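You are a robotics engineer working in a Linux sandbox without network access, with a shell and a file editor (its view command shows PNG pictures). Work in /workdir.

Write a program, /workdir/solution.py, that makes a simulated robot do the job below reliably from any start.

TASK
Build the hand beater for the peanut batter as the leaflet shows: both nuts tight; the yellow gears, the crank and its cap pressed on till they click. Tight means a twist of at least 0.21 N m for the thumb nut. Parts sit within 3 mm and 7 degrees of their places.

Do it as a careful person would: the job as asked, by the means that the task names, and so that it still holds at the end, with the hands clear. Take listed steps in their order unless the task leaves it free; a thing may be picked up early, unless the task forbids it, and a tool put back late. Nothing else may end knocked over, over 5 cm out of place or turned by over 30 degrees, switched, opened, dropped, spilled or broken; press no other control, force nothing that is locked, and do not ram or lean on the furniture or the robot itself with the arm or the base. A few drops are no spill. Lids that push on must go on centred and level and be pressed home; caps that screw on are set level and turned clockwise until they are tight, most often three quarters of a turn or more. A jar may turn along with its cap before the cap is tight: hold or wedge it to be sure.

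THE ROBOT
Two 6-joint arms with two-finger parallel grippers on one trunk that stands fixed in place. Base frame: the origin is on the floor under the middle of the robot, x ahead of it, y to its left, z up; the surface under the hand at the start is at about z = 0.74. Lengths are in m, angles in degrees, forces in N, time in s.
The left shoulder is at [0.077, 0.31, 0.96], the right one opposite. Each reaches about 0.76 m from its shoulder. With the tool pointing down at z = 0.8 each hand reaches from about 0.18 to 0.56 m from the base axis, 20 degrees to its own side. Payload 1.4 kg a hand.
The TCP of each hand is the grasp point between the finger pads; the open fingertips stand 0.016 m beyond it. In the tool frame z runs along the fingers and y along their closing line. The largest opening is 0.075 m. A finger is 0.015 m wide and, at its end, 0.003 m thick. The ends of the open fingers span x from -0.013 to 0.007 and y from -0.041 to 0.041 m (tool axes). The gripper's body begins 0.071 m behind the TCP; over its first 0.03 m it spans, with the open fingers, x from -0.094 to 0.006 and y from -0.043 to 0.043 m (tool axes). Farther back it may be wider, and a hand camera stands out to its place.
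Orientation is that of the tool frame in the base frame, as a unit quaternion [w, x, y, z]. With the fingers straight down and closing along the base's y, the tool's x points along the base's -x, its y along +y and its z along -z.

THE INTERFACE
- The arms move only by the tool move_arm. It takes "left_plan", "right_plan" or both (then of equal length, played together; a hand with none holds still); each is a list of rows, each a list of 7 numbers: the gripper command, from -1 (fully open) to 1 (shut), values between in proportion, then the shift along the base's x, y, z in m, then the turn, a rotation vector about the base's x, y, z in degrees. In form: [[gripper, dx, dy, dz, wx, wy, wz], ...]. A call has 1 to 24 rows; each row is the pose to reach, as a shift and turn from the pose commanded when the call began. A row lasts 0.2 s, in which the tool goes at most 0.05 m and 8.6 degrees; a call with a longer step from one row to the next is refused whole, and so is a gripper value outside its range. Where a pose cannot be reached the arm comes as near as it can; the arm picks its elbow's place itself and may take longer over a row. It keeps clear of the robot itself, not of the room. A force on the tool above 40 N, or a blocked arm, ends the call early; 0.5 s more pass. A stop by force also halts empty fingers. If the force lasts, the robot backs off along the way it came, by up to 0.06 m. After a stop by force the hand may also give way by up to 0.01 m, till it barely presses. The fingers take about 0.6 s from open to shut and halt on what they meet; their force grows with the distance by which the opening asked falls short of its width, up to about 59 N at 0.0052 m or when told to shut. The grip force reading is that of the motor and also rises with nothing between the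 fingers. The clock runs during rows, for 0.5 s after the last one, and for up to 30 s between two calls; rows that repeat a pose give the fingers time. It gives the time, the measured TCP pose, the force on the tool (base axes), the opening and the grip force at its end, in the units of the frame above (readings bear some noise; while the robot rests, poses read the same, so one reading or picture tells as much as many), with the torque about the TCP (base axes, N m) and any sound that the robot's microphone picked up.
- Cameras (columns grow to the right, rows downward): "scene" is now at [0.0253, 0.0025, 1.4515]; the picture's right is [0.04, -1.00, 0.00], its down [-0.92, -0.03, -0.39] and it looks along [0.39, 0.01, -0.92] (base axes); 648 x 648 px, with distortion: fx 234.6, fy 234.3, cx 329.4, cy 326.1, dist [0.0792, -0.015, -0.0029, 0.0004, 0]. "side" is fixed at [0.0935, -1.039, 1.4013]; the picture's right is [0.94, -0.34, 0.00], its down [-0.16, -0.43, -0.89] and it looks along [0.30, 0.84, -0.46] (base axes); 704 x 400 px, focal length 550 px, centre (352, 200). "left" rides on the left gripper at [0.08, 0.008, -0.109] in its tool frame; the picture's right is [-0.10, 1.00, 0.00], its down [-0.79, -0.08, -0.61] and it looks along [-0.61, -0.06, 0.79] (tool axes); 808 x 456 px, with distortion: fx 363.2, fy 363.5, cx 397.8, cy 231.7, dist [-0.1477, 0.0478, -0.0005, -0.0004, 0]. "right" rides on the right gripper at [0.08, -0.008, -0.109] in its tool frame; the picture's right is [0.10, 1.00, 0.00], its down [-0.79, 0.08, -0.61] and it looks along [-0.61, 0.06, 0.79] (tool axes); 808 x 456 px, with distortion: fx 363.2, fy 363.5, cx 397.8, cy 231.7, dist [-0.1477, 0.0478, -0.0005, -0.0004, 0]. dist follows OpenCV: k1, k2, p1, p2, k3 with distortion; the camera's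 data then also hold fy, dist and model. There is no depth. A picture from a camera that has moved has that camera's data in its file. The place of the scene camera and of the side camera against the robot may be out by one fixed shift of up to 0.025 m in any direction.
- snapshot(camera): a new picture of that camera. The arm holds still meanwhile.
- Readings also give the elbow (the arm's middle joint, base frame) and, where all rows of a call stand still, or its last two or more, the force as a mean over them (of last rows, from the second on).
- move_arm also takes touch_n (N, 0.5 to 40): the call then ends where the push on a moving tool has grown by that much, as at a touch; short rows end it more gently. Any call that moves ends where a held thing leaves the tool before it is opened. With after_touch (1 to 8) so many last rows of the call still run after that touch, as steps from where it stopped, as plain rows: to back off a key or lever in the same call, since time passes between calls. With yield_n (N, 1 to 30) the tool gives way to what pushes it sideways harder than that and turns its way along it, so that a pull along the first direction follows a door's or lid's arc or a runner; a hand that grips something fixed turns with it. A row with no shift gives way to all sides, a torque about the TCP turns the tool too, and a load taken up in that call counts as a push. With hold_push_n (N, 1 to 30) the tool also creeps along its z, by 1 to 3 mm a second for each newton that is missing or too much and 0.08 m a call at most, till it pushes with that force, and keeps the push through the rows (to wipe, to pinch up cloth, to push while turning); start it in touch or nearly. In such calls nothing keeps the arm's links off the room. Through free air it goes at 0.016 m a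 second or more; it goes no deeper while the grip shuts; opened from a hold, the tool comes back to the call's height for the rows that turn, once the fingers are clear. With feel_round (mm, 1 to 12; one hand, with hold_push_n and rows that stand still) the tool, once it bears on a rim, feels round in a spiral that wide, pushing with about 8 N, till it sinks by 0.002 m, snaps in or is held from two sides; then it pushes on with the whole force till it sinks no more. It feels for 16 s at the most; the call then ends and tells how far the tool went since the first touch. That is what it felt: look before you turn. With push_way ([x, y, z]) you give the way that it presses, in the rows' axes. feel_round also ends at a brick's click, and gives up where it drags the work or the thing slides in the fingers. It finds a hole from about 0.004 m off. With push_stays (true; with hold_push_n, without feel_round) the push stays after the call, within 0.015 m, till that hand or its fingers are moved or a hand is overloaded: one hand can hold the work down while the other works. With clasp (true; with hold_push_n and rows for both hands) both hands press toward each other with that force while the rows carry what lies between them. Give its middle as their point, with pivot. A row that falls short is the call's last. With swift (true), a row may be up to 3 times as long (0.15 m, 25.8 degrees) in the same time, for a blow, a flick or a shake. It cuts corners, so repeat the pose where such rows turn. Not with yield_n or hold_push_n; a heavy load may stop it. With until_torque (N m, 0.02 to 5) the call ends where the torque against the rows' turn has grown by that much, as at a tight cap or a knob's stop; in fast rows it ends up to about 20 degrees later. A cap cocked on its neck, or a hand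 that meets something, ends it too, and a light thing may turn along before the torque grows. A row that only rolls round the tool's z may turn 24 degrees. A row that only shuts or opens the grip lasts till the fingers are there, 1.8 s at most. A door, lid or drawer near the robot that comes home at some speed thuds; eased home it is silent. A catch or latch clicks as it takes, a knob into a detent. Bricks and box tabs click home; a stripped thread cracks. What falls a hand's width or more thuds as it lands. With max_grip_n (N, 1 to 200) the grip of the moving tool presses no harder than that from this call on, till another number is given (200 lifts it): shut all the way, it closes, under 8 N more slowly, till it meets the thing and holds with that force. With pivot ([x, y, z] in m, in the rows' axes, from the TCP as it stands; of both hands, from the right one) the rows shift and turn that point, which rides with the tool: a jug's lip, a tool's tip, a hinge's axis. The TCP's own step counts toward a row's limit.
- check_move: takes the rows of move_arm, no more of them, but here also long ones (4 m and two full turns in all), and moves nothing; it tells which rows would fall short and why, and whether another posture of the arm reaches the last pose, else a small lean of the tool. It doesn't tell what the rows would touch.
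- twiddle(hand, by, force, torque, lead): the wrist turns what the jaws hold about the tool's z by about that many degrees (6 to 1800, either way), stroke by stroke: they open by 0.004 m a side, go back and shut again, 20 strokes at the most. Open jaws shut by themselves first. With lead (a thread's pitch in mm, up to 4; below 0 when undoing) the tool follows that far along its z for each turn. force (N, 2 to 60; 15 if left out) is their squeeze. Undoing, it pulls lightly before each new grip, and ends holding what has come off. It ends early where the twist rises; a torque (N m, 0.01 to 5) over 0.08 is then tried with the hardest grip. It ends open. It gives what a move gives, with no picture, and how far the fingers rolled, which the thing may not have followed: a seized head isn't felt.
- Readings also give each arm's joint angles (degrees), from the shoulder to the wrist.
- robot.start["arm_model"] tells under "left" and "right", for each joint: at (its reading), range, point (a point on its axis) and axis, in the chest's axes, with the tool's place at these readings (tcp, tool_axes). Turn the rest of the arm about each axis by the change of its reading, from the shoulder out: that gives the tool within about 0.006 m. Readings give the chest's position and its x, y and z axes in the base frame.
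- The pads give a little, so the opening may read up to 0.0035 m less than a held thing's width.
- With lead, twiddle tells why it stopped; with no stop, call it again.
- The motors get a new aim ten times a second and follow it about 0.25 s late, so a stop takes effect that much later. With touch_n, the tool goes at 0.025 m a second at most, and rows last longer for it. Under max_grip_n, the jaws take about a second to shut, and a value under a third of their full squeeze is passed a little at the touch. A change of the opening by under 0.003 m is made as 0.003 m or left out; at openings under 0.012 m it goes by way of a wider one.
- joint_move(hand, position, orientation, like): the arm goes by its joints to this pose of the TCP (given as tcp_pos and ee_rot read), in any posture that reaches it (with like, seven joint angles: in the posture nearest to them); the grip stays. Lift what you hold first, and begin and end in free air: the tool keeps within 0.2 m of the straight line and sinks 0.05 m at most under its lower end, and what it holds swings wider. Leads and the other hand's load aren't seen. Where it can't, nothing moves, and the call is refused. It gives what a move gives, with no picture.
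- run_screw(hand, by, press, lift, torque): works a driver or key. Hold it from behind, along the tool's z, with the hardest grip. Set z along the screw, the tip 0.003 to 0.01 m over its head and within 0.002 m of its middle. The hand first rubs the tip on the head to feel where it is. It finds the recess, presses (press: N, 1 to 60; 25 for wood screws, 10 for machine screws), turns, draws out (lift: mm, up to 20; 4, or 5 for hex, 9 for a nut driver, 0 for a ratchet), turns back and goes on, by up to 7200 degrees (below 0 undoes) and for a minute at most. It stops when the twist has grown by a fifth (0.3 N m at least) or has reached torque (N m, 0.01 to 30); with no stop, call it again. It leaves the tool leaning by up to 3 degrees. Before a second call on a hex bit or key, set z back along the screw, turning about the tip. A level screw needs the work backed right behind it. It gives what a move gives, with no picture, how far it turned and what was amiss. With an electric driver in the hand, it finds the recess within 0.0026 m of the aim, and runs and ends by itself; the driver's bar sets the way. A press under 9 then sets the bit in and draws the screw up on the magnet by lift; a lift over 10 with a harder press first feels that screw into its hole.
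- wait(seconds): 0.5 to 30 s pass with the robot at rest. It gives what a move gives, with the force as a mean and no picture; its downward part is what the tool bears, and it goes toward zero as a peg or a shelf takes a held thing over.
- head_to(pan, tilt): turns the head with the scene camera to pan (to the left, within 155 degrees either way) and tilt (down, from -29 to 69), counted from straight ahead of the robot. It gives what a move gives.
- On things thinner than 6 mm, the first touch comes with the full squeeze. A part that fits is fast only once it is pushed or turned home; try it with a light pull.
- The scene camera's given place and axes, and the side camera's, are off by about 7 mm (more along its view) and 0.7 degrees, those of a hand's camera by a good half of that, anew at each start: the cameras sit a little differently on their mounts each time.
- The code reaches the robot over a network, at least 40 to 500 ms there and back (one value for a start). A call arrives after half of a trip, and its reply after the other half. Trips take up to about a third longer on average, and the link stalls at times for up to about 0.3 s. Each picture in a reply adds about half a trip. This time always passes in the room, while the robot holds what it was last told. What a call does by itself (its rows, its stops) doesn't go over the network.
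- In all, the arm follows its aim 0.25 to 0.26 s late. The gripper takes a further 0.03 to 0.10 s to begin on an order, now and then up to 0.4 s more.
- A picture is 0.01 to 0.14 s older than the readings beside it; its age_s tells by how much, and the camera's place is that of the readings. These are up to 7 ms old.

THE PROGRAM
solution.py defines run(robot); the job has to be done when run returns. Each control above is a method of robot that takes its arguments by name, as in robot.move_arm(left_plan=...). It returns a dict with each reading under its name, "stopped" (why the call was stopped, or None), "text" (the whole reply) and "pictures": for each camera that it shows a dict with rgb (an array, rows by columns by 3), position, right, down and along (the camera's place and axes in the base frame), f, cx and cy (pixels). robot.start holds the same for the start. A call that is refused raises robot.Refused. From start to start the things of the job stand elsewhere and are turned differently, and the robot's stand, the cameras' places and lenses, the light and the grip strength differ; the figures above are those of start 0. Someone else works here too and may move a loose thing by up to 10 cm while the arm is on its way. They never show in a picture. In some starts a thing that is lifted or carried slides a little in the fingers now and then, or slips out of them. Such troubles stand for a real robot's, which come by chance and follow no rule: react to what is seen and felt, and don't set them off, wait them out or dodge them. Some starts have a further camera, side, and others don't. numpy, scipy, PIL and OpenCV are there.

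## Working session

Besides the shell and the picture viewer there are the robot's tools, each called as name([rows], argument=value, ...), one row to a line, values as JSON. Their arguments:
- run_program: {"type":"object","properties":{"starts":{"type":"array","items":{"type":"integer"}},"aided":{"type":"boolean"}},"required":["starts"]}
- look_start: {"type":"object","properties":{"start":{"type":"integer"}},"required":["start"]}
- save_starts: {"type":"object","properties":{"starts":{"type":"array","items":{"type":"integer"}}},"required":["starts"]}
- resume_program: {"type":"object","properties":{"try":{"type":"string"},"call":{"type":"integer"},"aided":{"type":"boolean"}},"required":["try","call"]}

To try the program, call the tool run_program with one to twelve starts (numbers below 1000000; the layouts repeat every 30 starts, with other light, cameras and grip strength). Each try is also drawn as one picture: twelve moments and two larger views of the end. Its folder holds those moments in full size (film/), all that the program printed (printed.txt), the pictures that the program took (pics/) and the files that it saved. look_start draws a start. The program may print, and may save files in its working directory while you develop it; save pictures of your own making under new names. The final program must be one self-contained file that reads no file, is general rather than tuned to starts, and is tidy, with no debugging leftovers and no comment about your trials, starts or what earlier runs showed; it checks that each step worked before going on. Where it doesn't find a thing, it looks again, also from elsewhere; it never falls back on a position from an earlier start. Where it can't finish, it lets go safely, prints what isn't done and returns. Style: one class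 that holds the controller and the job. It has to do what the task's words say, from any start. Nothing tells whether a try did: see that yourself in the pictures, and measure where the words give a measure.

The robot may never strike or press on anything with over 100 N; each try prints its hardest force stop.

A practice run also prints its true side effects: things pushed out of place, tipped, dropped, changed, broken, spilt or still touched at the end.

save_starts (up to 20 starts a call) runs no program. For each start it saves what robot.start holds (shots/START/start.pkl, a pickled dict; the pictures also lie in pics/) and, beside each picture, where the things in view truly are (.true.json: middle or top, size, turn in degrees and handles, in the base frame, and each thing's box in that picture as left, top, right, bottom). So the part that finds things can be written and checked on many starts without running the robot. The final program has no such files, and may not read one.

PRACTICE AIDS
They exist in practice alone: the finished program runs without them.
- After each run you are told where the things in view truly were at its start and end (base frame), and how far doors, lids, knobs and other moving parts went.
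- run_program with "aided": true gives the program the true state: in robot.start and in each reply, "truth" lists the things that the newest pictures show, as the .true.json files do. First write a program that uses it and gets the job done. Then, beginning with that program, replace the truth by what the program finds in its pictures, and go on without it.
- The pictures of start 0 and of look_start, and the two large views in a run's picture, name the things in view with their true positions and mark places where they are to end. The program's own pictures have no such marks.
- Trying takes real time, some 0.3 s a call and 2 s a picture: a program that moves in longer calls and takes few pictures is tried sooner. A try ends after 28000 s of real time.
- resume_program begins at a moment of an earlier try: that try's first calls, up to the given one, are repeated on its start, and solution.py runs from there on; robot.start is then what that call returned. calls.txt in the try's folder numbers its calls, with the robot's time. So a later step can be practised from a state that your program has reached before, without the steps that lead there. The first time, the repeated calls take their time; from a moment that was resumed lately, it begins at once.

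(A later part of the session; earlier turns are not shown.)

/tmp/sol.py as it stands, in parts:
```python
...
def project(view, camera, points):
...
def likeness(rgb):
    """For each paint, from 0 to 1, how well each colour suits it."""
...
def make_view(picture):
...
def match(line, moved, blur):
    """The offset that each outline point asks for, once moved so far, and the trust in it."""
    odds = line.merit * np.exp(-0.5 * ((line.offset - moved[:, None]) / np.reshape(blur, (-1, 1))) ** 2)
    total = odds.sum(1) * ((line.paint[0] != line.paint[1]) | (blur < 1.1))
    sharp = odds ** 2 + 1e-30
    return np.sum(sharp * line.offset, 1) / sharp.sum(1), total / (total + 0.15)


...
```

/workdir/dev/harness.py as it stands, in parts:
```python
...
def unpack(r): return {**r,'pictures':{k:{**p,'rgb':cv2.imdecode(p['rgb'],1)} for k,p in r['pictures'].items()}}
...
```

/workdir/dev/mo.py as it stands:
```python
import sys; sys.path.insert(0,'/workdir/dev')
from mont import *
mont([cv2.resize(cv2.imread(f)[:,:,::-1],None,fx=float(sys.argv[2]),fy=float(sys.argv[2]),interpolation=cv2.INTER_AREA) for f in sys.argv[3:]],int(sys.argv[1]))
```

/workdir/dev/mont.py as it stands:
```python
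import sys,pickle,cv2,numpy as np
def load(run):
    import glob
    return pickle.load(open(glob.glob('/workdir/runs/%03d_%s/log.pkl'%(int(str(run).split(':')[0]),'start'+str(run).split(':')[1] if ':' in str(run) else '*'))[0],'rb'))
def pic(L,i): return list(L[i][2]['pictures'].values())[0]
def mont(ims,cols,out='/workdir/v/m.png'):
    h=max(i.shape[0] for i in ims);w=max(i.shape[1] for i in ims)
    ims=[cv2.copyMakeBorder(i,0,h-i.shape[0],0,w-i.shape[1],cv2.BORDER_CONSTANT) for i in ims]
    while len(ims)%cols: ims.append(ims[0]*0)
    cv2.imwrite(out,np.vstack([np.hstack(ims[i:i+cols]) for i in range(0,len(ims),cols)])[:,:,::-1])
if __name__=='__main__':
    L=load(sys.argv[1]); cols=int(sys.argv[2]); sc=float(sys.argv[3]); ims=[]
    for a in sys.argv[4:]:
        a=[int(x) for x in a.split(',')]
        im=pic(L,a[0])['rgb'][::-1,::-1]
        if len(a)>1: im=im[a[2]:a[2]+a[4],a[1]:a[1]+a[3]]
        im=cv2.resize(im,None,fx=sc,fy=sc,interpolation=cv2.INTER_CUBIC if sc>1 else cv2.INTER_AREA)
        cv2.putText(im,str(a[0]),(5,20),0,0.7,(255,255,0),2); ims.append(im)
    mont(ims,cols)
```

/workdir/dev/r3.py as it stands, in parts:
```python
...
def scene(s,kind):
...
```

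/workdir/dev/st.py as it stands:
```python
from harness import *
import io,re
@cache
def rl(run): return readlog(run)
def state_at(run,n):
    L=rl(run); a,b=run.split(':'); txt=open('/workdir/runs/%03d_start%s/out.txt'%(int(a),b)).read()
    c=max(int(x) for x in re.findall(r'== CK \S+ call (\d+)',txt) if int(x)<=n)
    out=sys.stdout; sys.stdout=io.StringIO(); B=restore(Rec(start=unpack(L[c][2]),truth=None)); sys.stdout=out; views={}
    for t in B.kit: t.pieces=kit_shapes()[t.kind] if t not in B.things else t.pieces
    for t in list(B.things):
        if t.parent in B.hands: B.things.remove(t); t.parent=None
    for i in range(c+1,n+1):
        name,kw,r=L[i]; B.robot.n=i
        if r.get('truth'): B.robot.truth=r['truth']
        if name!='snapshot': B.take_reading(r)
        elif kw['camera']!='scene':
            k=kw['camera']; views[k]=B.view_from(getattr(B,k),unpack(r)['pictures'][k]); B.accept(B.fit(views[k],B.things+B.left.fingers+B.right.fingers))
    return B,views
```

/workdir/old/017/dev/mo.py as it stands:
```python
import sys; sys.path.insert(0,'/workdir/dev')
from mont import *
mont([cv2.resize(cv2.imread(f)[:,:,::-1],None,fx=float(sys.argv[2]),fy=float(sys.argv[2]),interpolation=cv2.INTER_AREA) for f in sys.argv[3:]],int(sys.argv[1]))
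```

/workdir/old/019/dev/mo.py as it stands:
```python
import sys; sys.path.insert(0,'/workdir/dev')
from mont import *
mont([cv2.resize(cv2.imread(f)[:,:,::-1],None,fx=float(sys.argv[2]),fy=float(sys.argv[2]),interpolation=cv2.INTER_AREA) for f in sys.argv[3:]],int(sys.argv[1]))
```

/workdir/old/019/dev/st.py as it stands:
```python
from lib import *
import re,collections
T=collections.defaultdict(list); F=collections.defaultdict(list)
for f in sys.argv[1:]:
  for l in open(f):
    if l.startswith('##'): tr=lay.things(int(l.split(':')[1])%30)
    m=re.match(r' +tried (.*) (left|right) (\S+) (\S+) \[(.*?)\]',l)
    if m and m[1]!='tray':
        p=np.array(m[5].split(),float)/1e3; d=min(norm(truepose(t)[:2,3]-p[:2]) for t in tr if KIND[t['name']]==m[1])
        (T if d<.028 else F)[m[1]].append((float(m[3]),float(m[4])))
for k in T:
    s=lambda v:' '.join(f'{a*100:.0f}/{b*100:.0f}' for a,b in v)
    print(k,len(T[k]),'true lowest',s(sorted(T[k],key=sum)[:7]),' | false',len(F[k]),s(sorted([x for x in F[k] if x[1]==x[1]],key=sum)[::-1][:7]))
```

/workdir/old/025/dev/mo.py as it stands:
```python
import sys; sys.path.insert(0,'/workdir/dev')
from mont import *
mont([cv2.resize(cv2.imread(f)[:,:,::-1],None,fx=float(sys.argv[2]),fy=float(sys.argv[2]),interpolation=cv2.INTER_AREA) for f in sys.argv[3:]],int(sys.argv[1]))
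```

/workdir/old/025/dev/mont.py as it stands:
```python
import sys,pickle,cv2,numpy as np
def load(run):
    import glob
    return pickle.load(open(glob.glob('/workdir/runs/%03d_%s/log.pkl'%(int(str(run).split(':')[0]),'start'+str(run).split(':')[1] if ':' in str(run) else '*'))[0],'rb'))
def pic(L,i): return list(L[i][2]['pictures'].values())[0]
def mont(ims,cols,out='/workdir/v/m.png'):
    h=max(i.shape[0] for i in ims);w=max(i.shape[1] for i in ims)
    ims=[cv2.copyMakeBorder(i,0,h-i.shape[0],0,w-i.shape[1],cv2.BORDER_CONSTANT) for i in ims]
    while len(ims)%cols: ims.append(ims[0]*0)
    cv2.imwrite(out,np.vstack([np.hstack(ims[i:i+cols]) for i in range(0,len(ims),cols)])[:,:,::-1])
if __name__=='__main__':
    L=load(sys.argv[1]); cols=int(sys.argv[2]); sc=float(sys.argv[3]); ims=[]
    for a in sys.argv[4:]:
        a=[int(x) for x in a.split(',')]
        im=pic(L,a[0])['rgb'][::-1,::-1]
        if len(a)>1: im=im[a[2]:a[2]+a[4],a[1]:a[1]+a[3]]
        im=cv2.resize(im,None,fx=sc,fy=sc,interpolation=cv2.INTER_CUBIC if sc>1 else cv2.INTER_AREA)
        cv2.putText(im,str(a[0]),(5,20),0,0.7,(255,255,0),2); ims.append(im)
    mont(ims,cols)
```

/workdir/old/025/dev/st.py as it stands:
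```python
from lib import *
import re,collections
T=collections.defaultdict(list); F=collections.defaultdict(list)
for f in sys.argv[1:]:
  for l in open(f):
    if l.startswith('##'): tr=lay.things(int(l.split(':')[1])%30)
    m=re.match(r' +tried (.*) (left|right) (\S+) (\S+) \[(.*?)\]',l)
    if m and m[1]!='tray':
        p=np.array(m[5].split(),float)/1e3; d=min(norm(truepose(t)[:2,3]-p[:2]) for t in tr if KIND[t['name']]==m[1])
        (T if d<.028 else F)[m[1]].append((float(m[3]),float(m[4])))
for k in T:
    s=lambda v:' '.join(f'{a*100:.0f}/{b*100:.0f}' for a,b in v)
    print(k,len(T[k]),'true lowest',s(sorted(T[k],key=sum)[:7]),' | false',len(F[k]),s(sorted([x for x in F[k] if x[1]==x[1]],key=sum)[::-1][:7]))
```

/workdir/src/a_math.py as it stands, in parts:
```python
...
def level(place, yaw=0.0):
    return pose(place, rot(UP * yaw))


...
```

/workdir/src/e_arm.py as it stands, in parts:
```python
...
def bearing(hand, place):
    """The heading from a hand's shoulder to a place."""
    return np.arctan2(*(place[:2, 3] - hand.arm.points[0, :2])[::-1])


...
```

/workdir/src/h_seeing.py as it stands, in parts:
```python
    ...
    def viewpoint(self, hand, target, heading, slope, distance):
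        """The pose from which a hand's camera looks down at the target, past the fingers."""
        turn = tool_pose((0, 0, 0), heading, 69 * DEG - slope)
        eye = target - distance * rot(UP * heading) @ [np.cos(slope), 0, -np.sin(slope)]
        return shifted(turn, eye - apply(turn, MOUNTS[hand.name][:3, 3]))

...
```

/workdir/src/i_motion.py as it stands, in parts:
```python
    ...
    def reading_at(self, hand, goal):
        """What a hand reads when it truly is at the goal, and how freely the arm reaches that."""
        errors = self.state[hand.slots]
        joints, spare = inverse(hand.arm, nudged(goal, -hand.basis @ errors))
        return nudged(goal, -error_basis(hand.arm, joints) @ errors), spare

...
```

```bash
cd /workdir; cat > dev/lg.sh <<'E'
# lg.sh RUN FROM TO
awk -v a=$2 -v b=$3 '{if(match($0,/^ *[#>][0-9]+/)){n=substr($0,RSTART,RLENGTH); gsub(/[^0-9]/,"",n); n+=0} if(n>=a&&n<=b)print}' /workdir/runs/$1/out.txt | sed -E "s/\{'swift': False\}//; s/true-est //; s/  +/ /g" | cut -c1-${4:-170}
E
bash dev/lg.sh 032_start208 664 740 | grep -v "near\|tried" | cut -c1-150 | head -90
```

```text
 #664 r 3r d[-0.1 0.3 -0.1 -0.3 -0.2 -5.0] z877.6 F[3 0 1] T[0.14 0.05 0.48] o26.0/58 lag[1.4 3.4 0.4 0.5 -0.8 3.9] 
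 >664 turn 0.48 3.9 None
 #665 r 2r d[0.0 0.0 0.0 0.0 0.0 0.0] z877.1 F[2 0 0] T[0.05 0.03 0.14] o40.0/0 lag[0.5 2.2 -0.1 0.7 -0.4 1.8] 
 #666 r 4r d[-0.1 -0.3 26.5 0.2 0.4 1.4] z898.7 F[1 -0 -1] T[0.02 0.01 -0.02] o40.0/0 lag[-2.1 -0.3 -5.0 -0.2 0.3 0.9] 
== CK 2 call 667 clock 1211.4 pics 181
 plan crank right 1.33 [35. 0. 30. 30.]
 #668 r 14r d[-35.3 -190.1 -95.7 2.8 -4.7 -29.0] z812.1 F[-0 0 1] T[-0.01 -0.01 0.01] o40.0/0 lag[-0.5 2.0 4.1 -0.2 -0.4 1.1] 
 #669 fit right 0.62/0.62 sta61 bri68 yel56 yel47 dec62 bow65 sle62 nut77 nut72 whi66 blu47
 >669 confirm 0.54 [-19.2 -5.4 -0.1] yaw -88.0/-88 tilt 0 z [8 46] 
 #670 r 4r d[-0.4 -0.5 -30.8 0.0 0.0 -0.1] z780.2 F[0 1 0] T[-0.04 0.04 -0.01] o40.0/0 lag[1.2 2.4 3.0 -0.2 -0.5 1.2] 
 #671 fit right 0.60/0.60 sta57 bri63 yel53 yel42 dec61 bow62 sle63 nut57 nut60 whi56 blu48
 >671 confirm 0.51 [-19.1 -5.5 -0.1] yaw -88.0/-89 tilt 0 z [8 46] 
 #672 r 5r d[-0.5 -0.7 -16.5 0.1 0.1 -0.2] z762.4 F[0 1 1] T[-0.04 0.02 -0.03] o40.0/0 lag[-0.3 0.1 1.8 -0.4 -0.2 1.0] 
 #673 r 2r d[0.3 0.7 0.2 0.2 -0.1 -0.0] z762.4 F[-2 0 2] T[-0.01 0.00 -0.05] o40.0/0 lag[-0.4 -0.2 1.6 -0.6 -0.1 1.1] 
 #674 r 2r d[0.1 0.9 0.2 0.2 -0.1 0.0] z763.3 F[-1 0 2] T[-0.04 0.03 -0.06] o40.0/0 lag[0.7 0.2 2.3 -0.4 -0.4 1.1] 
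 #675 fit right 0.57/0.58 sta54 bri61 yel55 yel39 dec57 bow57 sle59 nut60 nut51 whi47 whi56 blu44
 >675 confirm 0.51 [-18.9 -5.6 -0.2] yaw -88.0/-89 tilt 0 z [8 46] 
 #676 r 2r d[0.0 0.0 0.0 0.0 0.0 0.0] z763.3 F[-1 -0 1] T[0.00 0.01 0.00] o19.4/58 lag[0.6 0.5 2.3 -0.4 -0.4 1.1] 
 #677 r 5r d[0.6 -0.1 25.5 0.1 0.0 0.1] z781.9 F[-0 0 -2] T[0.00 -0.01 0.00] o19.4/58 lag[-3.1 -0.1 -4.6 -0.6 0.7 1.1] 
 #678 fit right 0.61/0.61 sta59 bri61 yel55 yel46 dec62 bow61 sle59 cra53 nut59 nut62 whi61 blu51
 >678 held crank [0.4 0.1 -0.8 0.1 -0.1 0.3] [-18.1 -5.1 -0.6] yaw -89.0/-89 tilt 1 z [26 64] 
 watch -60 0.31
 #679 l 11r d[176.6 -121.2 26.1 -14.0 -17.6 -47.3] z1001.0 F[-2 1 -1] T[0.04 0.01 0.01] o75.0/0 lag[-0.2 1.8 2.5 -0.1 0.4 0.9] 
 #680 r 9r d[9.4 80.4 148.2 -0.5 -0.1 0.4] z888.8 F[-1 -0 1] T[-0.01 0.05 0.02] o0.0/45 lag[0.0 0.0 0.0 0.0 0.0 0.0] {'stopped': 'stopped in row 5 (ri
Setback: row 1 steps farther than a row can; nothing moved
ine 973, in play
 reply = self.take_reading(self.robot.move_arm(**{hand.name + "_plan": rows}, **options))
 ~~~~~~~~~~~~~~~~~~~^^^^^^^^^^^^^^^^^^^^^^^^^^^^^^^^^^^^^^^^^^
 File "/workdir/dev/harness.py", line 14, in call
 s.n+=1; r=getattr(s.r,name)(**kw); s.dump(name,kw,r)
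 ~~~~~~~~~~~~~~~~~^^^^^^
 ~~~~~~~~~~~~^^
Refused: row 1 steps farther than a row can; nothing moved

== CK setback call 682 clock 1234.6 pics 185
 > forget crank [-101.9 5.9 -133.9] yaw -76.0/-89 tilt 90 z [6 29] 
 #683 l 13r d[-161.2 -29.1 -26.6 14.4 20.1 59.1] z974.4 F[-0 1 -0] T[-0.02 0.01 -0.03] o75.0/0 lag[0.1 2.0 2.5 -0.3 -0.0 0.9] 
 #684 r 12r d[-198.8 56.6 86.8 -5.3 10.2 -31.0] z972.7 F[-0 -0 -1] T[0.04 0.03 0.04] o74.8/0 lag[-0.7 0.5 -2.9 0.0 0.6 -0.1] 
 #685 fit scene 0.39/0.40 sta67 tra25
 #686 fit left 0.57/0.58 sta66 bri66 yel32 dec56 bow62 sle35 nut47 whi50 sle65 blu40
 #687 fit right 0.58/0.58 sta61 bri69 yel29 yel34 dec58 bow62 sle58 nut48 whi37 whi30 sle63 blu37
 #688 l 9r d[-14.7 148.0 -0.7 -1.4 -1.4 -12.2] z974.1 F[0 -0 -0] T[0.07 -0.05 0.03] o75.0/0 lag[2.0 1.0 2.9 0.5 -0.3 1.2] 
 #689 r 9r d[-23.0 -146.2 -0.1 2.0 1.4 12.5] z974.6 F[1 0 2] T[-0.03 -0.03 0.01] o74.8/0 lag[0.3 -1.3 -0.9 0.1 -0.2 -0.2] 
 #690 fit scene 0.67/0.66 sta71
 #691 fit left 0.60/0.61 sta57 bri65 yel27 dec53 bow65 sle52 nut39 nut49 whi45 sle64
 #692 fit right 0.61/0.61 sta62 bri67 yel27 yel33 dec61 bow68 sle67 nut58 whi52 whi36 blu35
 #693 l 4r d[-0.8 0.0 0.4 -0.4 0.3 -0.0] z973.9 F[0 -1 -0] T[0.05 -0.03 0.01] o75.0/0 lag[1.7 1.5 2.3 0.2 -0.2 1.3] 
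 #694 r 12r d[92.4 95.1 -124.7 -2.0 4.8 4.7] z853.0 F[0 -0 1] T[0.02 0.02 0.01] o74.8/0 lag[-0.1 2.4 2.2 0.3 -0.2 0.0] 
 #695 fit right 0.65/0.66 sta63 bri70 yel24 dec56 bow68 nut64 whi34
 #696 fit left 0.62/0.62 sta58 bri65 yel27 dec57 bow65 sle53 nut43 nut50 whi46 sle63
 grasp 60 15 31 -0.98 8
 grasp 65 15 26 -0.17 15
 grasp 70 15 21 0.11 89
 grasp 75 15 16 0.24 89
 grasp 80 15 11 0.3 89
 grasp 85 15 6 0.34 89
 #697 l 4r d[-0.1 0.2 0.1 -0.0 0.1 -0.1] z974.0 F[-0 -1 -0] T[0.05 -0.01 0.08] o75.0/0 lag[1.7 1.3 2.4 0.2 -0.3 1.4] 
 #698 r 14r d[42.3 4.3 -29.0 -9.4 41.0 -1.0] z822.0 F[-4 -0 1] T[-0.05 0.01 -0.02] o38.8/0 lag[-0.3 0.1 0.2 0.0 -0.3 0.1] 
 #699 fit right 0.62/0.63 sta59 bow59
 >699 confirm 0.46 [-19.4 -3.6 0.3] yaw -76.0/-73 tilt 90 z [6 29] 
 #700 r 4r d[0.3 -0.5 -28.8 0.7 0.7 -0.5] z793.5 F[-3 -2 3] T[0.08 -0.05 0.00] o38.8/0 lag[0.7 1.9 0.6 -0.1 -0.3 0.1] 
 #701 fit right 0.61/0.62 sta58 bow62
 >701 confirm 0.46 [-20.5 -3.7 0.1] yaw -76.0/-71 tilt 90 z [6 29] 
 #702 r 5r d[-1.0 0.0 -17.1 2.5 -3.3 0.7] z784.4 F[3 1 2] T[-0.12 -0.02 0.03] o38.8/0 lag[-2.2 -0.7 8.6 -0.4 0.7 -0.3] 
 #703 r 2r d[1.4 -0.3 -3.3 0.2 -0.3 0.0] z783.9 F[-2 0 4] T[-0.09 -0.06 -0.02] o38.8/0 lag[-3.1 -0.3 11.3 -0.5 0.9 -0.3] 
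 #704 r 2r d[0.9 0.3 -3.1 0.2 -0.3 0.1] z783.9 F[1 -0 5] T[-0.08 -0.10 -0.03] o38.8/0 lag[-4.0 -0.4 14.4 -0.5 1.3 -0.3] 
 #705 r 2r d[0.9 0.2 -3.1 0.1 -0.3 0.1] z783.6 F[1 0 7] T[-0.08 -0.12 -0.01] o38.8/0 lag[-4.7 -0.2 17.2 -0.6 1.5 -0.3] 
 #706 r 2r d[0.7 0.6 -3.0 0.1 -0.3 0.1] z783.1 F[1 1 8] T[-0.12 -0.09 -0.01] o38.8/0 lag[-4.9 -0.5 19.7 -0.7 1.8 -0.4] 
 #707 r 2r d[0.5 0.3 -1.3 0.1 -0.3 0.1] z783.0 F[1 1 8] T[-0.08 -0.09 0.02] o38.8/0 lag[-5.5 -0.7 20.8 -0.9 2.1 -0.4] 
 #708 r 2r d[0.5 0.6 0.0 0.1 -0.3 0.1] z783.0 F[2 1 8] T[-0.14 -0.08 0.01] o38.8/0 lag[-6.0 -1.4 20.8 -0.8 2.4 -0.5] 
 #709 fit right 0.58/0.59 sta59 bow66
 >709 confirm 0.38 [-19.7 -3.8 0.1] yaw -75.0/-71 tilt 85 z [4 33] 
 #710 r 3r d[0.1 -0.8 -0.7 1.1 -0.9 -0.6] z783.0 F[4 1 8] T[-0.23 -0.12 0.08] o38.8/0 lag[-6.2 -1.2 21.5 -1.2 2.2 -0.0] 
 #711 r 2r d[0.6 -0.4 0.0 0.2 -0.0 -0.2] z783.2 F[-0 0 8] T[-0.18 -0.10 0.03] o38.8/0 lag[-6.7 -0.9 21.6 -1.2 2.4 -0.2] 
 #712 r 2r d[0.5 -0.0 0.0 0.1 -0.1 -0.0] z783.2 F[0 0 8] T[-0.17 -0.14 0.01] o38.8/0 lag[-7.2 -0.9 21.6 -1.3 2.5 -0.2] 
 #713 r 2r d[0.5 -0.0 0.0 0.1 -0.1 -0.0] z783.2 F[3 1 9] T[-0.15 -0.11 0.05] o38.8/0 lag[-7.7 -1.0 21.6 -1.0 2.5 -0.3] 
 #714 r 2r d[0.5 0.0 0.0 -0.0 -0.1 0.0] z783.2 F[1 1 9] T[-0.17 -0.09 0.06] o38.8/0 lag[-8.1 -1.0 21.6 -1.0 2.6 -0.4] 
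 #715 r 2r d[0.5 0.0 0.0 -0.0 -0.1 0.0] z783.2 F[-2 0 8] T[-0.15 -0.06 0.02] o38.8/0 lag[-8.6 -1.1 21.6 -1.1 2.7 -0.4] 
 #716 r 2r d[0.4 0.2 0.0 0.0 -0.1 0.1] z783.2 F[-2 0 7] T[-0.11 -0.11 0.03] o38.8/0 lag[-9.0 -1.3 21.6 -1.1 2.7 -0.5] 
Setback: the right hand does not get to its place
== CK setback call 717 clock 1315.6 pics 196
 #718 l 4r d[-0.2 -0.2 -0.1 -0.0 0.1 -0.1] z973.3 F[1 1 -0] T[0.05 -0.01 -0.01] o75.0/0 lag[1.3 1.6 1.7 0.3 -0.0 1.2] 
 #719 r 15r d[-41.7 -3.8 73.1 5.4 -37.9 -0.1] z835.6 F[-0 -1 1] T[0.00 0.04 0.00] o38.8/0 lag[1.4 1.9 0.9 0.2 -0.1 0.1] 
 #720 fit right 0.57/0.57 sta61 bri67 yel32 yel29 dec61 bow66 sle46 nut68 whi50 whi48 blu40
 #721 fit left 0.62/0.62 sta59 bri61 yel23 dec55 bow68 sle54 nut45 nut55 whi43 sle62
 grasp 60 15 31 -0.95 8
```

```bash
cd /workdir; bash dev/lg.sh 032_start208 726 740 | grep -v "near\|tried\| fit " | cut -c1-150; python dev/mo.py 2 0.4 runs/032_start208/o/{695,709}.jpg $(ls runs/032_start208/o/7[23]*.jpg | tail -2)
```

```text
 >726 confirm 0.46 [-19.9 -4.0 0.3] yaw -75.0/-71 tilt 90 z [6 29] 
 #727 r 5r d[-1.6 -1.1 -15.3 2.5 -2.8 0.4] z773.3 F[4 2 -1] T[0.00 0.02 0.02] o38.8/0 lag[-1.4 0.8 -0.0 -0.4 0.4 0.0] 
 #728 r 2r d[0.2 -0.4 1.1 0.1 0.1 -0.0] z773.2 F[1 1 -0] T[-0.05 0.02 -0.03] o38.8/0 lag[-1.6 1.1 -1.3 -0.5 0.3 0.0] 
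 #729 r 2r d[0.1 -0.2 1.3 0.1 0.1 -0.0] z774.5 F[-1 1 0] T[0.00 -0.03 0.00] o38.8/0 lag[-0.5 0.0 -1.2 -0.4 0.4 0.0] 
 #730 r 2r d[-0.4 0.3 0.7 0.0 0.0 0.0] z774.5 F[-1 -0 -1] T[0.00 -0.04 -0.01] o38.8/0 lag[-0.2 0.1 -2.0 -0.5 0.3 0.0] 
 #731 r 2r d[-0.4 0.5 0.7 0.0 0.1 0.1] z774.8 F[1 1 -1] T[-0.01 0.03 0.03] o38.8/0 lag[0.1 0.0 -2.4 -0.5 0.2 0.1] 
 >732 confirm 0.38 [-18.5 -3.9 -0.1] yaw -75.0/-71 tilt 90 z [6 29] 
 #733 r 2r d[-2.2 0.5 1.2 0.2 -0.1 -0.3] z776.0 F[-1 -2 1] T[-0.05 0.00 0.04] o38.8/0 lag[-1.0 0.4 -2.3 -0.1 0.4 0.2] 
 #734 r 2r d[0.0 0.0 0.0 0.0 0.0 0.0] z775.7 F[2 0 1] T[0.02 0.02 0.02] o19.9/59 lag[-0.6 0.4 -2.6 -0.2 0.3 0.2] 
 #735 r 5r d[0.1 0.0 24.2 0.1 -0.1 0.1] z797.6 F[-0 0 -1] T[-0.01 -0.01 -0.02] o19.9/58 lag[-0.6 -0.1 -5.0 -0.3 0.2 -0.0] 
 >736 held crank [1.1 0.3 1.5 2.0 1.7 1.1] [-19.3 -4.1 1.0] yaw -75.0/-73 tilt 89 z [27 52] 
== CK 2 call 737 clock 1349.0 pics 202
 #738 r 4r d[0.2 -0.3 23.3 -0.0 -0.1 -0.1] z821.0 F[2 0 -1] T[-0.01 -0.02 -0.01] o19.9/58 lag[-0.9 -0.1 -4.9 -0.3 0.3 0.0] 
 berth (array([ 0.41, -0.28, 0.75]), 15, -38)
 #739 r 22r d[29.3 -68.6 93.0 -21.0 -74.9 -46.7] z878.5 F[-0 1 0] T[-0.01 -0.01 -0.01] o0.0/45 lag[0.0 0.0 0.0 0.0 0.0 0.0] {'stopped': 'stopped in ro
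Setback: the crank is not in the fingers
== CK setback call 740 clock 1353.7 pics 202
 > forget crank [-658.9 18.3 -851.4] yaw -123.0/-73 tilt 86 z [-744 -716] 
```

View /workdir/v/m.png

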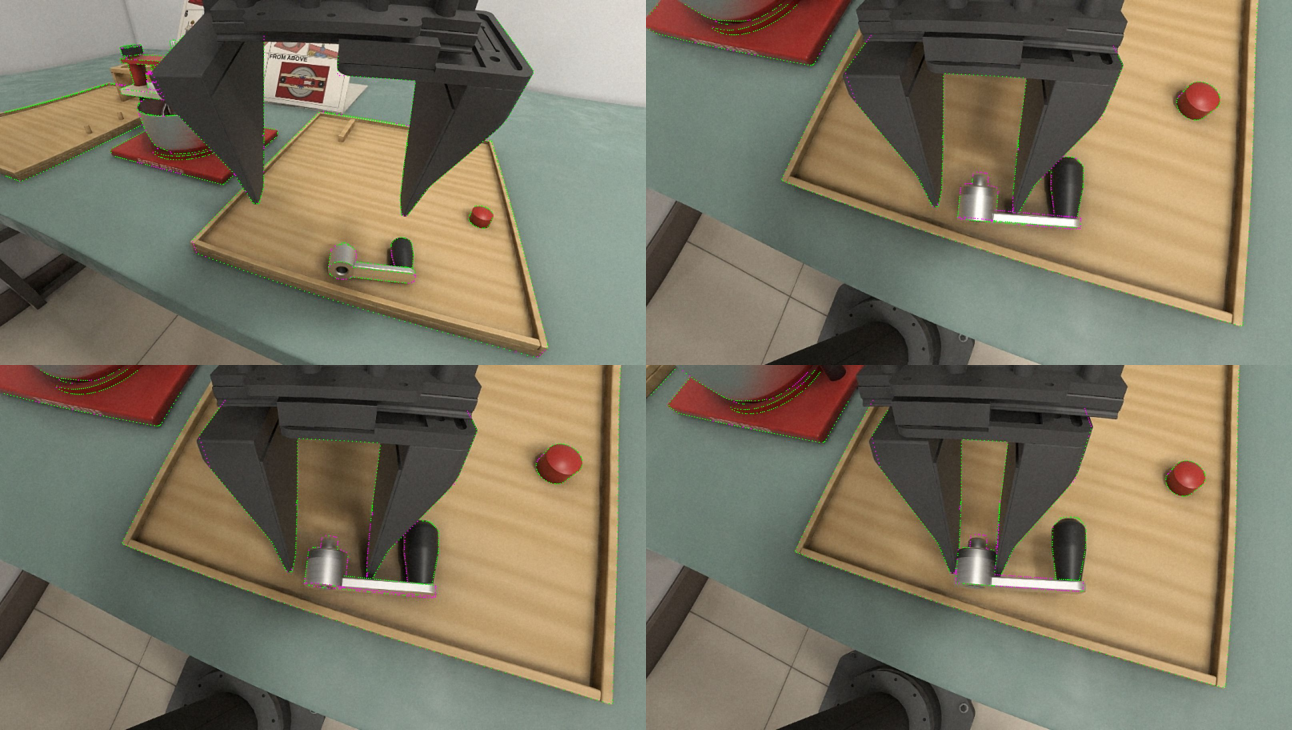

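```bash
cd /workdir; bash dev/lg.sh 032_start206 934 1150 | grep -E "forget|berth|held|down|plan" | cut -c1-110; bash dev/lg.sh 032_start202 250 310 | grep -E "forget|tried|near|Setb" | cut -c1-130 | head -24; ls runs/032_start206/o | sort -n | awk -F. '$1>934&&$1<1040{printf $1" "}'; ls runs/032_start202/o | sort -n | tail -4;  ls runs/032_start203/o | sort -n | tail -4
```

```text
 >959 held cap [0.2 0.1 0.0 -0.1 0.3 -0.1] [-7.7 -0.6 1.4] yaw -94.0/-129 tilt 0 z [28 42] 
 berth (array([ 0.42, -0.3 , 0.75]), 90, 80)
 >971 down cap [0.4 0.1 3.6 0.4 -0.1 -0.3] 
 >973 down cap [0.6 1.4 3.6 0.9 -0.1 -0.4] 
 > forget cap [-9.3 -0.1 -0.6] yaw 154.0/160 tilt 84 z [4 33] 
 >999 held cap [-0.4 -0.0 0.1 0.0 0.1 -0.0] [-4.4 4.3 0.8] yaw 155.0/-12 tilt 84 z [23 52] 
 berth (array([ 0.42, -0.31, 0.75]), 15, -60)
 >1017 down cap [3.2 -0.7 4.1 -0.3 -0.7 0.0] 
 >1019 down cap [2.9 0.6 3.8 0.0 -0.7 -0.3] 
 > forget cap [-6.1 -0.6 -2.9] yaw -38.0/-150 tilt 0 z [8 22] 
 >1045 held cap [0.1 0.0 -0.1 0.1 0.1 0.0] [-6.7 -0.5 0.7] yaw -38.0/-164 tilt 0 z [29 43] 
 berth False
 >1058 down cap [-0.1 -0.6 3.9 -0.2 0.0 0.2] 
 >1060 down cap [-0.4 0.4 4.0 -0.5 0.3 0.5] 
 > forget cap [-4.6 2.4 -1.0] yaw -1.0/40 tilt 90 z [6 31] 
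 >1096 held cap [0.8 0.2 -0.4 -0.2 2.2 0.4] [-6.7 0.6 -0.8] yaw 0.0/1 tilt 90 z [27 51] 
 berth (array([ 0.42, -0.31, 0.75]), 15, -80)
 >1109 down cap [0.3 -0.7 0.8 0.1 0.1 0.1] 
 > forget cap [-7.0 6.6 0.1] yaw 20.0/10 tilt 180 z [8 22] 
 >1136 held cap [0.5 0.0 -0.6 0.0 0.1 -0.0] [-7.1 -0.4 -2.4] yaw 19.0/-58 tilt 179 z [28 43] 
 berth (array([ 0.43, -0.31, 0.75]), 90, -90)
 >1150 down cap [0.3 -0.0 4.4 -0.1 0.2 -0.1] 
 > forget yellow gear [-42.7 -91.0 -0.1] yaw -96.0/-90 tilt 0 z [8 28] 
Setback: the yellow gear is no longer where it was seen
 tried bridge right 0.54 0.20 [498 -193 748] [8.0 -2.7 -5.9] yaw -97.0/-97 tilt 8 cpu157
 tried bridge right 0.36 0.17 [493 -250 748] [13.0 53.9 -5.9] yaw -97.0/-95 tilt cpu157
 tried bridge right 0.27 0.16 [503 -145 748] [2.7 -50.5 -6.0] yaw -97.0/-97 tilt cpu157
 tried bridge left 0.34 0.20 [502 -129 748] [4.4 -67.1 -6.0] yaw -97.0/-96 tilt cpu157
 tried bridge left 0.33 0.14 [499 -183 748] [6.6 -12.7 -6.0] yaw -97.0/-84 tilt cpu157
 tried bridge left 0.30 0.22 [491 -234 748] [14.6 37.9 -6.0] yaw -97.0/-95 tilt cpu157
 tried yellow gear right 0.63 0.51 [395 -203 748] [-27.6 -2.4 0.0] yaw -96.0/-96 tilt cpu158
 tried bridge right 0.42 0.25 [493 -207 748] [13.5 10.6 -6.0] yaw -97.0/-96 tilt cpu164
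 tried bridge right 0.35 0.22 [486 -264 748] [20.1 67.6 -6.0] yaw -97.0/-97 tilt cpu164
 tried bridge right 0.32 0.22 [500 -163 748] [6.3 -32.7 -6.0] yaw -97.0/-99 tilt cpu164
 tried bridge right 0.45 0.25 [492 -181 748] [14.5 -14.8 -6.1] yaw -97.0/-97 tilt cpu181
 tried bridge right 0.33 0.20 [484 -237 748] [21.7 41.4 -6.1] yaw -97.0/-98 tilt cpu181
 tried bridge left 0.36 0.18 [490 -189 748] [16.3 -7.1 -6.1] yaw -97.0/-98 tilt cpu181
 tried bridge right 0.30 0.20 [497 -140 748] [9.2 -56.0 -6.1] yaw -97.0/-97 tilt cpu181
 tried bridge left 0.33 0.16 [498 -131 748] [7.7 -65.4 -6.0] yaw -97.0/-99 tilt cpu181
 tried bridge left 0.28 0.17 [488 -236 748] [17.9 39.7 -6.0] yaw -97.0/-94 tilt cpu181
 tried blue gear right 0.31 0.16 [507 -126 748] [-26.7 -1.9 0.5] yaw -96.0/-76 tilt cpu182
 tried blue gear left 0.28 0.14 [508 -122 748] [-28.5 -5.8 0.5] yaw -96.0/-86 tilt cpu182
 tried bridge right 0.54 0.31 [490 -196 748] [15.7 -0.2 -6.1] yaw -97.0/-96 tilt cpu188
 tried bridge right 0.35 0.21 [483 -256 748] [23.2 59.5 -6.0] yaw -97.0/-98 tilt cpu188
 tried bridge right 0.29 0.28 [494 -158 748] [11.6 -37.7 -6.0] yaw -97.0/-96 tilt cpu188
 tried bridge left 0.31 0.20 [494 -151 748] [11.9 -44.5 -6.0] yaw -97.0/-96 tilt cpu188
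937 938 939 942 943 944 947 948 952 954 956 959 964 965 968 969 977 978 979 982 983 984 987 988 991 993 996 999 1004 1005 1010 1011 1023 1024 1025 1028 1029 1030 1033 1034 1038 398.jpg
401.jpg
402.jpg
403.jpg
131.jpg
134.jpg
135.jpg
136.jpg
```

```bash
cd /workdir; python dev/mo.py 2 0.42 runs/032_start202/o/403.jpg runs/032_start203/o/135.jpg runs/032_start206/o/947.jpg runs/032_start206/o/987.jpg; bash dev/lg.sh 032_start206 947 949 | grep near | sort -k3.1,3.4 -r | cut -c1-120 | head -12; bash dev/lg.sh 032_start202 100 300 | grep -E "forget|shifted"
```

```text
 near cap 9 0.64+0.00 [ 0.78 43. 0.69 10. ] [ 467. -314. 748.] 1 8 [-6.8 -0.7 -0.1] yaw -95.0/0 tilt 0 z [8 
 near cap 8 0.65+0.00 [ 0.78 45. 0.69 14. ] [ 467. -314. 748.] 2 -5 [-6.8 -0.8 -0.1] yaw -95.0/-29 tilt 0 z [
 near cap 7 0.63+0.00 [ 0.78 42. 0.62 15. ] [ 466. -314. 748.] 1 30 [-6.5 -0.8 -0.4] yaw -95.0/-62 tilt 0 z [
 near cap 6 0.61+0.00 [ 0.78 39. 0.57 13. ] [ 467. -314. 748.] 1 -62 [-6.6 -0.7 -0.2] yaw -95.0/-90 tilt 0 z [
 near cap 5 0.62+0.00 [ 0.79 39. 0.6 16. ] [ 466. -314. 748.] 2 -18 [-6.7 -0.8 -0.2] yaw -95.0/-120 tilt 0 z 
 near cap 4 0.62+0.00 [ 0.78 38. 0.61 17. ] [ 466. -314. 749.] 1 29 [-6.4 -0.8 -0.5] yaw -95.0/-150 tilt 0 z 
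 near cap 38 0.63+0.00 [ 0.78 58. 0.5 20. ] [ 466. -314. 760.] 178 0 [-6.2 -0.8 1.7] yaw -95.0/28 tilt 0 z [8 
 near cap 37 0.65+0.00 [ 0.77 53. 0.63 19. ] [ 466. -314. 760.] 178 11 [-6.4 -0.8 2.1] yaw -95.0/82 tilt 0 z [8 
 near cap 36 0.62+0.00 [ 0.76 52. 0.57 18. ] [ 466. -314. 760.] 178 0 [-6.3 -0.8 1.9] yaw -95.0/88 tilt 0 z [8 
 near cap 35 0.64+0.00 [ 0.76 54. 0.6 14. ] [ 466. -314. 760.] 178 -18 [-6.3 -0.8 2.0] yaw -95.0/81 tilt 0 z [8 
 near cap 34 0.65+0.00 [ 0.77 56. 0.62 19. ] [ 466. -314. 760.] 178 -13 [-6.3 -0.8 1.8] yaw -95.0/127 tilt 0 z [8
 near cap 33 0.66+0.00 [ 0.77 55. 0.68 18. ] [ 466. -314. 760.] 178 -7 [-6.3 -0.8 1.8] yaw -95.0/166 tilt 0 z [8
 > forget deck [-26.6 -6.1 -158.7] yaw -88.0/-90 tilt 0 z [18 44] 
 > shifted deck 0.12 0.53 [ -2.3 -1.48 -0.58 -11.44 -1.59 -11.5 ]
 > forget bridge [-47.0 -7.6 -6.2] yaw -97.0/-90 tilt 85 z [5 36] 
 > forget blue gear [-5.4 -4.8 0.5] yaw -96.0/-90 tilt 42 z [0 78] 
 > shifted yellow gear 0.37 0.47 [ 1.75 -0.4 2. -11.46 0.94 8.1 ]
 > shifted yellow gear 0.21 0.49 [ 0.19 -1. -0.69 12.25 0.87 -6.09]
 > forget yellow gear [-42.7 -91.0 -0.1] yaw -96.0/-90 tilt 0 z [8 28] 
```

View /workdir/v/m.png

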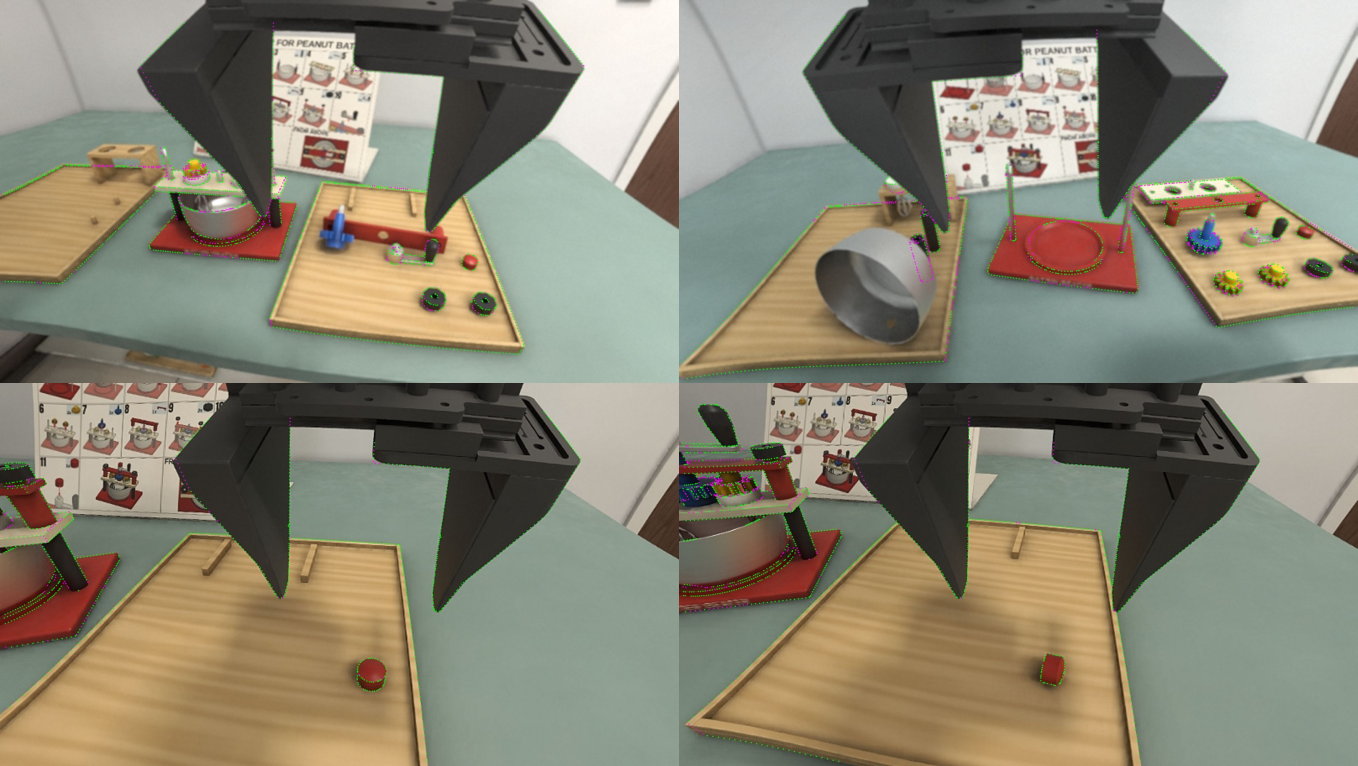

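```bash
cd /workdir/dev; cat > /tmp/t1.py <<'E'
from st import *
L=rl('32:206'); txt=open('/workdir/runs/032_start206/out.txt').read()
ex=[int(m) for m in re.findall(r'#(\d+) fit right[^\n]*\n +#\d+ fit left[^\n]*\n +near cap',txt)]; print(ex); ims=[]
for n in ex[:16]:
    v=make_view(unpack(L[n][2])['pictures']['right']); t=[t for t in L[n][2]['truth'] if t['name']=='hub cap'][0]
    m=(likeness(v.smooth)[RED]>.5).astype(np.uint8); k,lab,st,c=cv2.connectedComponentsWithStats(m); p=project(v,v.told,np.array(t['centre'])); c=c[1:][st[1:,4]>150]; p=c[norm(c-p,axis=1).argmin()]
    im=cv2.resize(cv2.getRectSubPix(v.rgb,(54,54),tuple(map(float,p)))[::-1,::-1],None,fx=3,fy=3,interpolation=cv2.INTER_CUBIC); cv2.putText(im,f"{n} {t['tilt']}",(2,12),0,.45,(255,255,255)); ims.append(im)
cv2.imwrite('/workdir/v/m.png',np.vstack([np.hstack(ims[:8]),np.hstack(ims[8:])])[:,:,::-1])
E
python - < /tmp/t1.py | cut -c1-250
```

```text
[947, 987, 1033, 1079, 1124, 1166, 1208, 1253, 1294, 1380, 1428, 1467, 1507, 1553, 1617, 1660, 1704]Traceback (most recent call last):
  File "<stdin>", line 6, in <module>
ValueError: attempt to get argmin of an empty sequence
```

View /workdir/v/m.png

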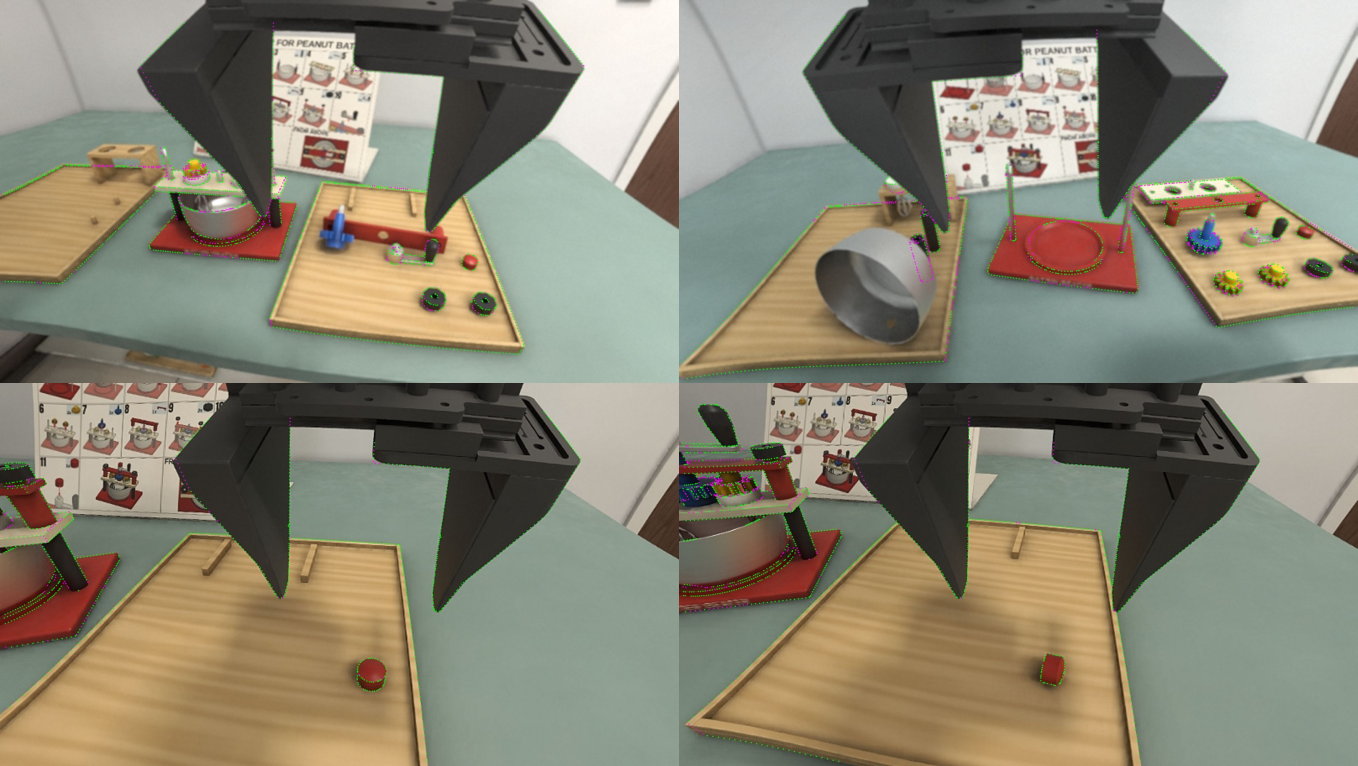

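```bash
cd /workdir/dev; sed -i 's/c=c\[1:\]\[st\[1:,4\]>150\]/c=np.r_[c[1:][st[1:,4]>60],[[400,200]]]/' /tmp/t1.py; python - < /tmp/t1.py | cut -c1-250
```

```text
[947, 987, 1033, 1079, 1124, 1166, 1208, 1253, 1294, 1380, 1428, 1467, 1507, 1553, 1617, 1660, 1704]
```

View /workdir/v/m.png

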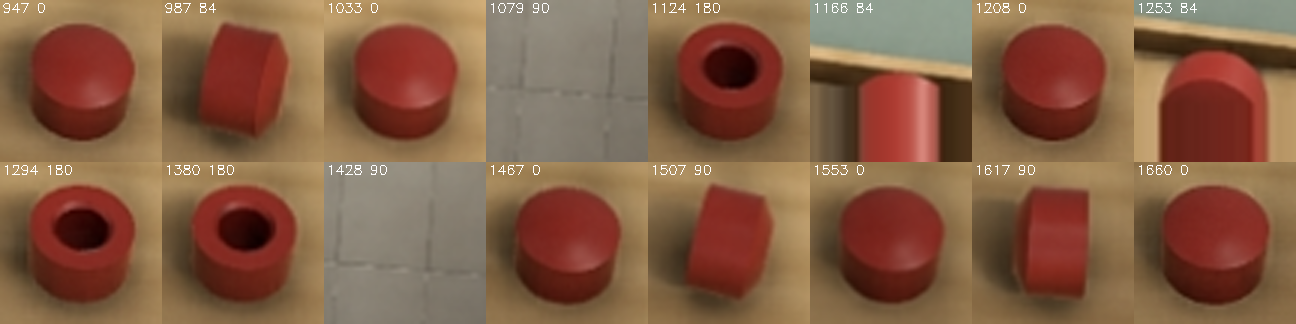

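```bash
cd /workdir; bash dev/lg.sh 032_start206 1074 1081 | grep -v tried | cut -c1-200 | awk '/near/{if(++k>4)next}1' | head -16; cd dev; python - <<'E'
from r3 import *
B,th=scene(26,'cap'); h=B.right
for x in (.35,.38,.42,.5,.6):
  for y in (-.33,-.1):
    P=level([x,y,.755]); print(x,y,[[round(B.reading_at(h,B.viewpoint(h,P[:3,3],bearing(h,P),s*DEG,d))[1]/DEG) for d in (.22,.28,.36)] for s in (42,52,62,70)])
E
```

```text
 #1074 fit scene 0.62/0.63 sta65
 #1075 fit left 0.67/0.67 sta60 dec61 bow73 sle54 nut55 bri64
 #1076 fit right 0.82/0.82 
 #1077 l 4r d[-0.5 0.7 -0.9 -0.1 0.0 0.3] z979.1 F[1 -2 2] T[0.03 0.03 0.03] o74.6/0 lag[-0.2 1.3 2.0 0.3 0.1 0.7] 
 #1078 r 24r d[-24.4 -40.6 -57.3 33.0 26.5 79.6] z913.3 F[3 2 0] T[0.03 0.02 -0.03] o74.6/0 lag[0.0 0.0 0.0 0.0 0.0 0.0] {'right hand out of reach, approached as far as t
 #1079 fit right 0.82/0.82 
 #1080 fit left 0.68/0.67 sta61 dec60 bow75 sle57 nut48 bri66
 near cap 15 0.37+0.00 [ nan 0. 0.69 12. ] [ 429. -317. 758.] 90 91 [-6.3 1.1 0.2] yaw -1.0/-179 tilt 90 z [6
 near cap 17 0.37+0.00 [ nan 0. 0.57 19. ] [ 435. -315. 758.] 92 152 [-5.6 2.9 0.2] yaw -1.0/-118 tilt 90 z [6
 near cap 21 0.44+0.00 [ nan 0. 0.65 21. ] [ 429. -305. 758.] 89 -89 [-6.0 2.8 -0.3] yaw -1.0/2 tilt 90 z [6 3
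 near cap 22 0.37+0.00 [ nan 0. 0.56 20. ] [ 427. -305. 758.] 88 -62 [-7.1 2.2 -0.4] yaw -1.0/28 tilt 90 z [6 
 grasp 45 -89 44 0.35 30
 grasp 50 -89 39 0.78 30
 grasp -35 91 55 -0.48 15
 grasp 55 -89 34 0.91 30
 grasp 60 -89 29 0.98 30Traceback (most recent call last):
  File "<stdin>", line 1, in <module>
  File "/workdir/dev/r3.py", line 4, in <module>
    out=sys.stdout; rng=np.random.default_rng(int(sys.argv[1])); kinds=sys.argv[3:] or list(FALLEN)
                                                  ~~~~~~~~^^^
IndexError: list index out of range
```

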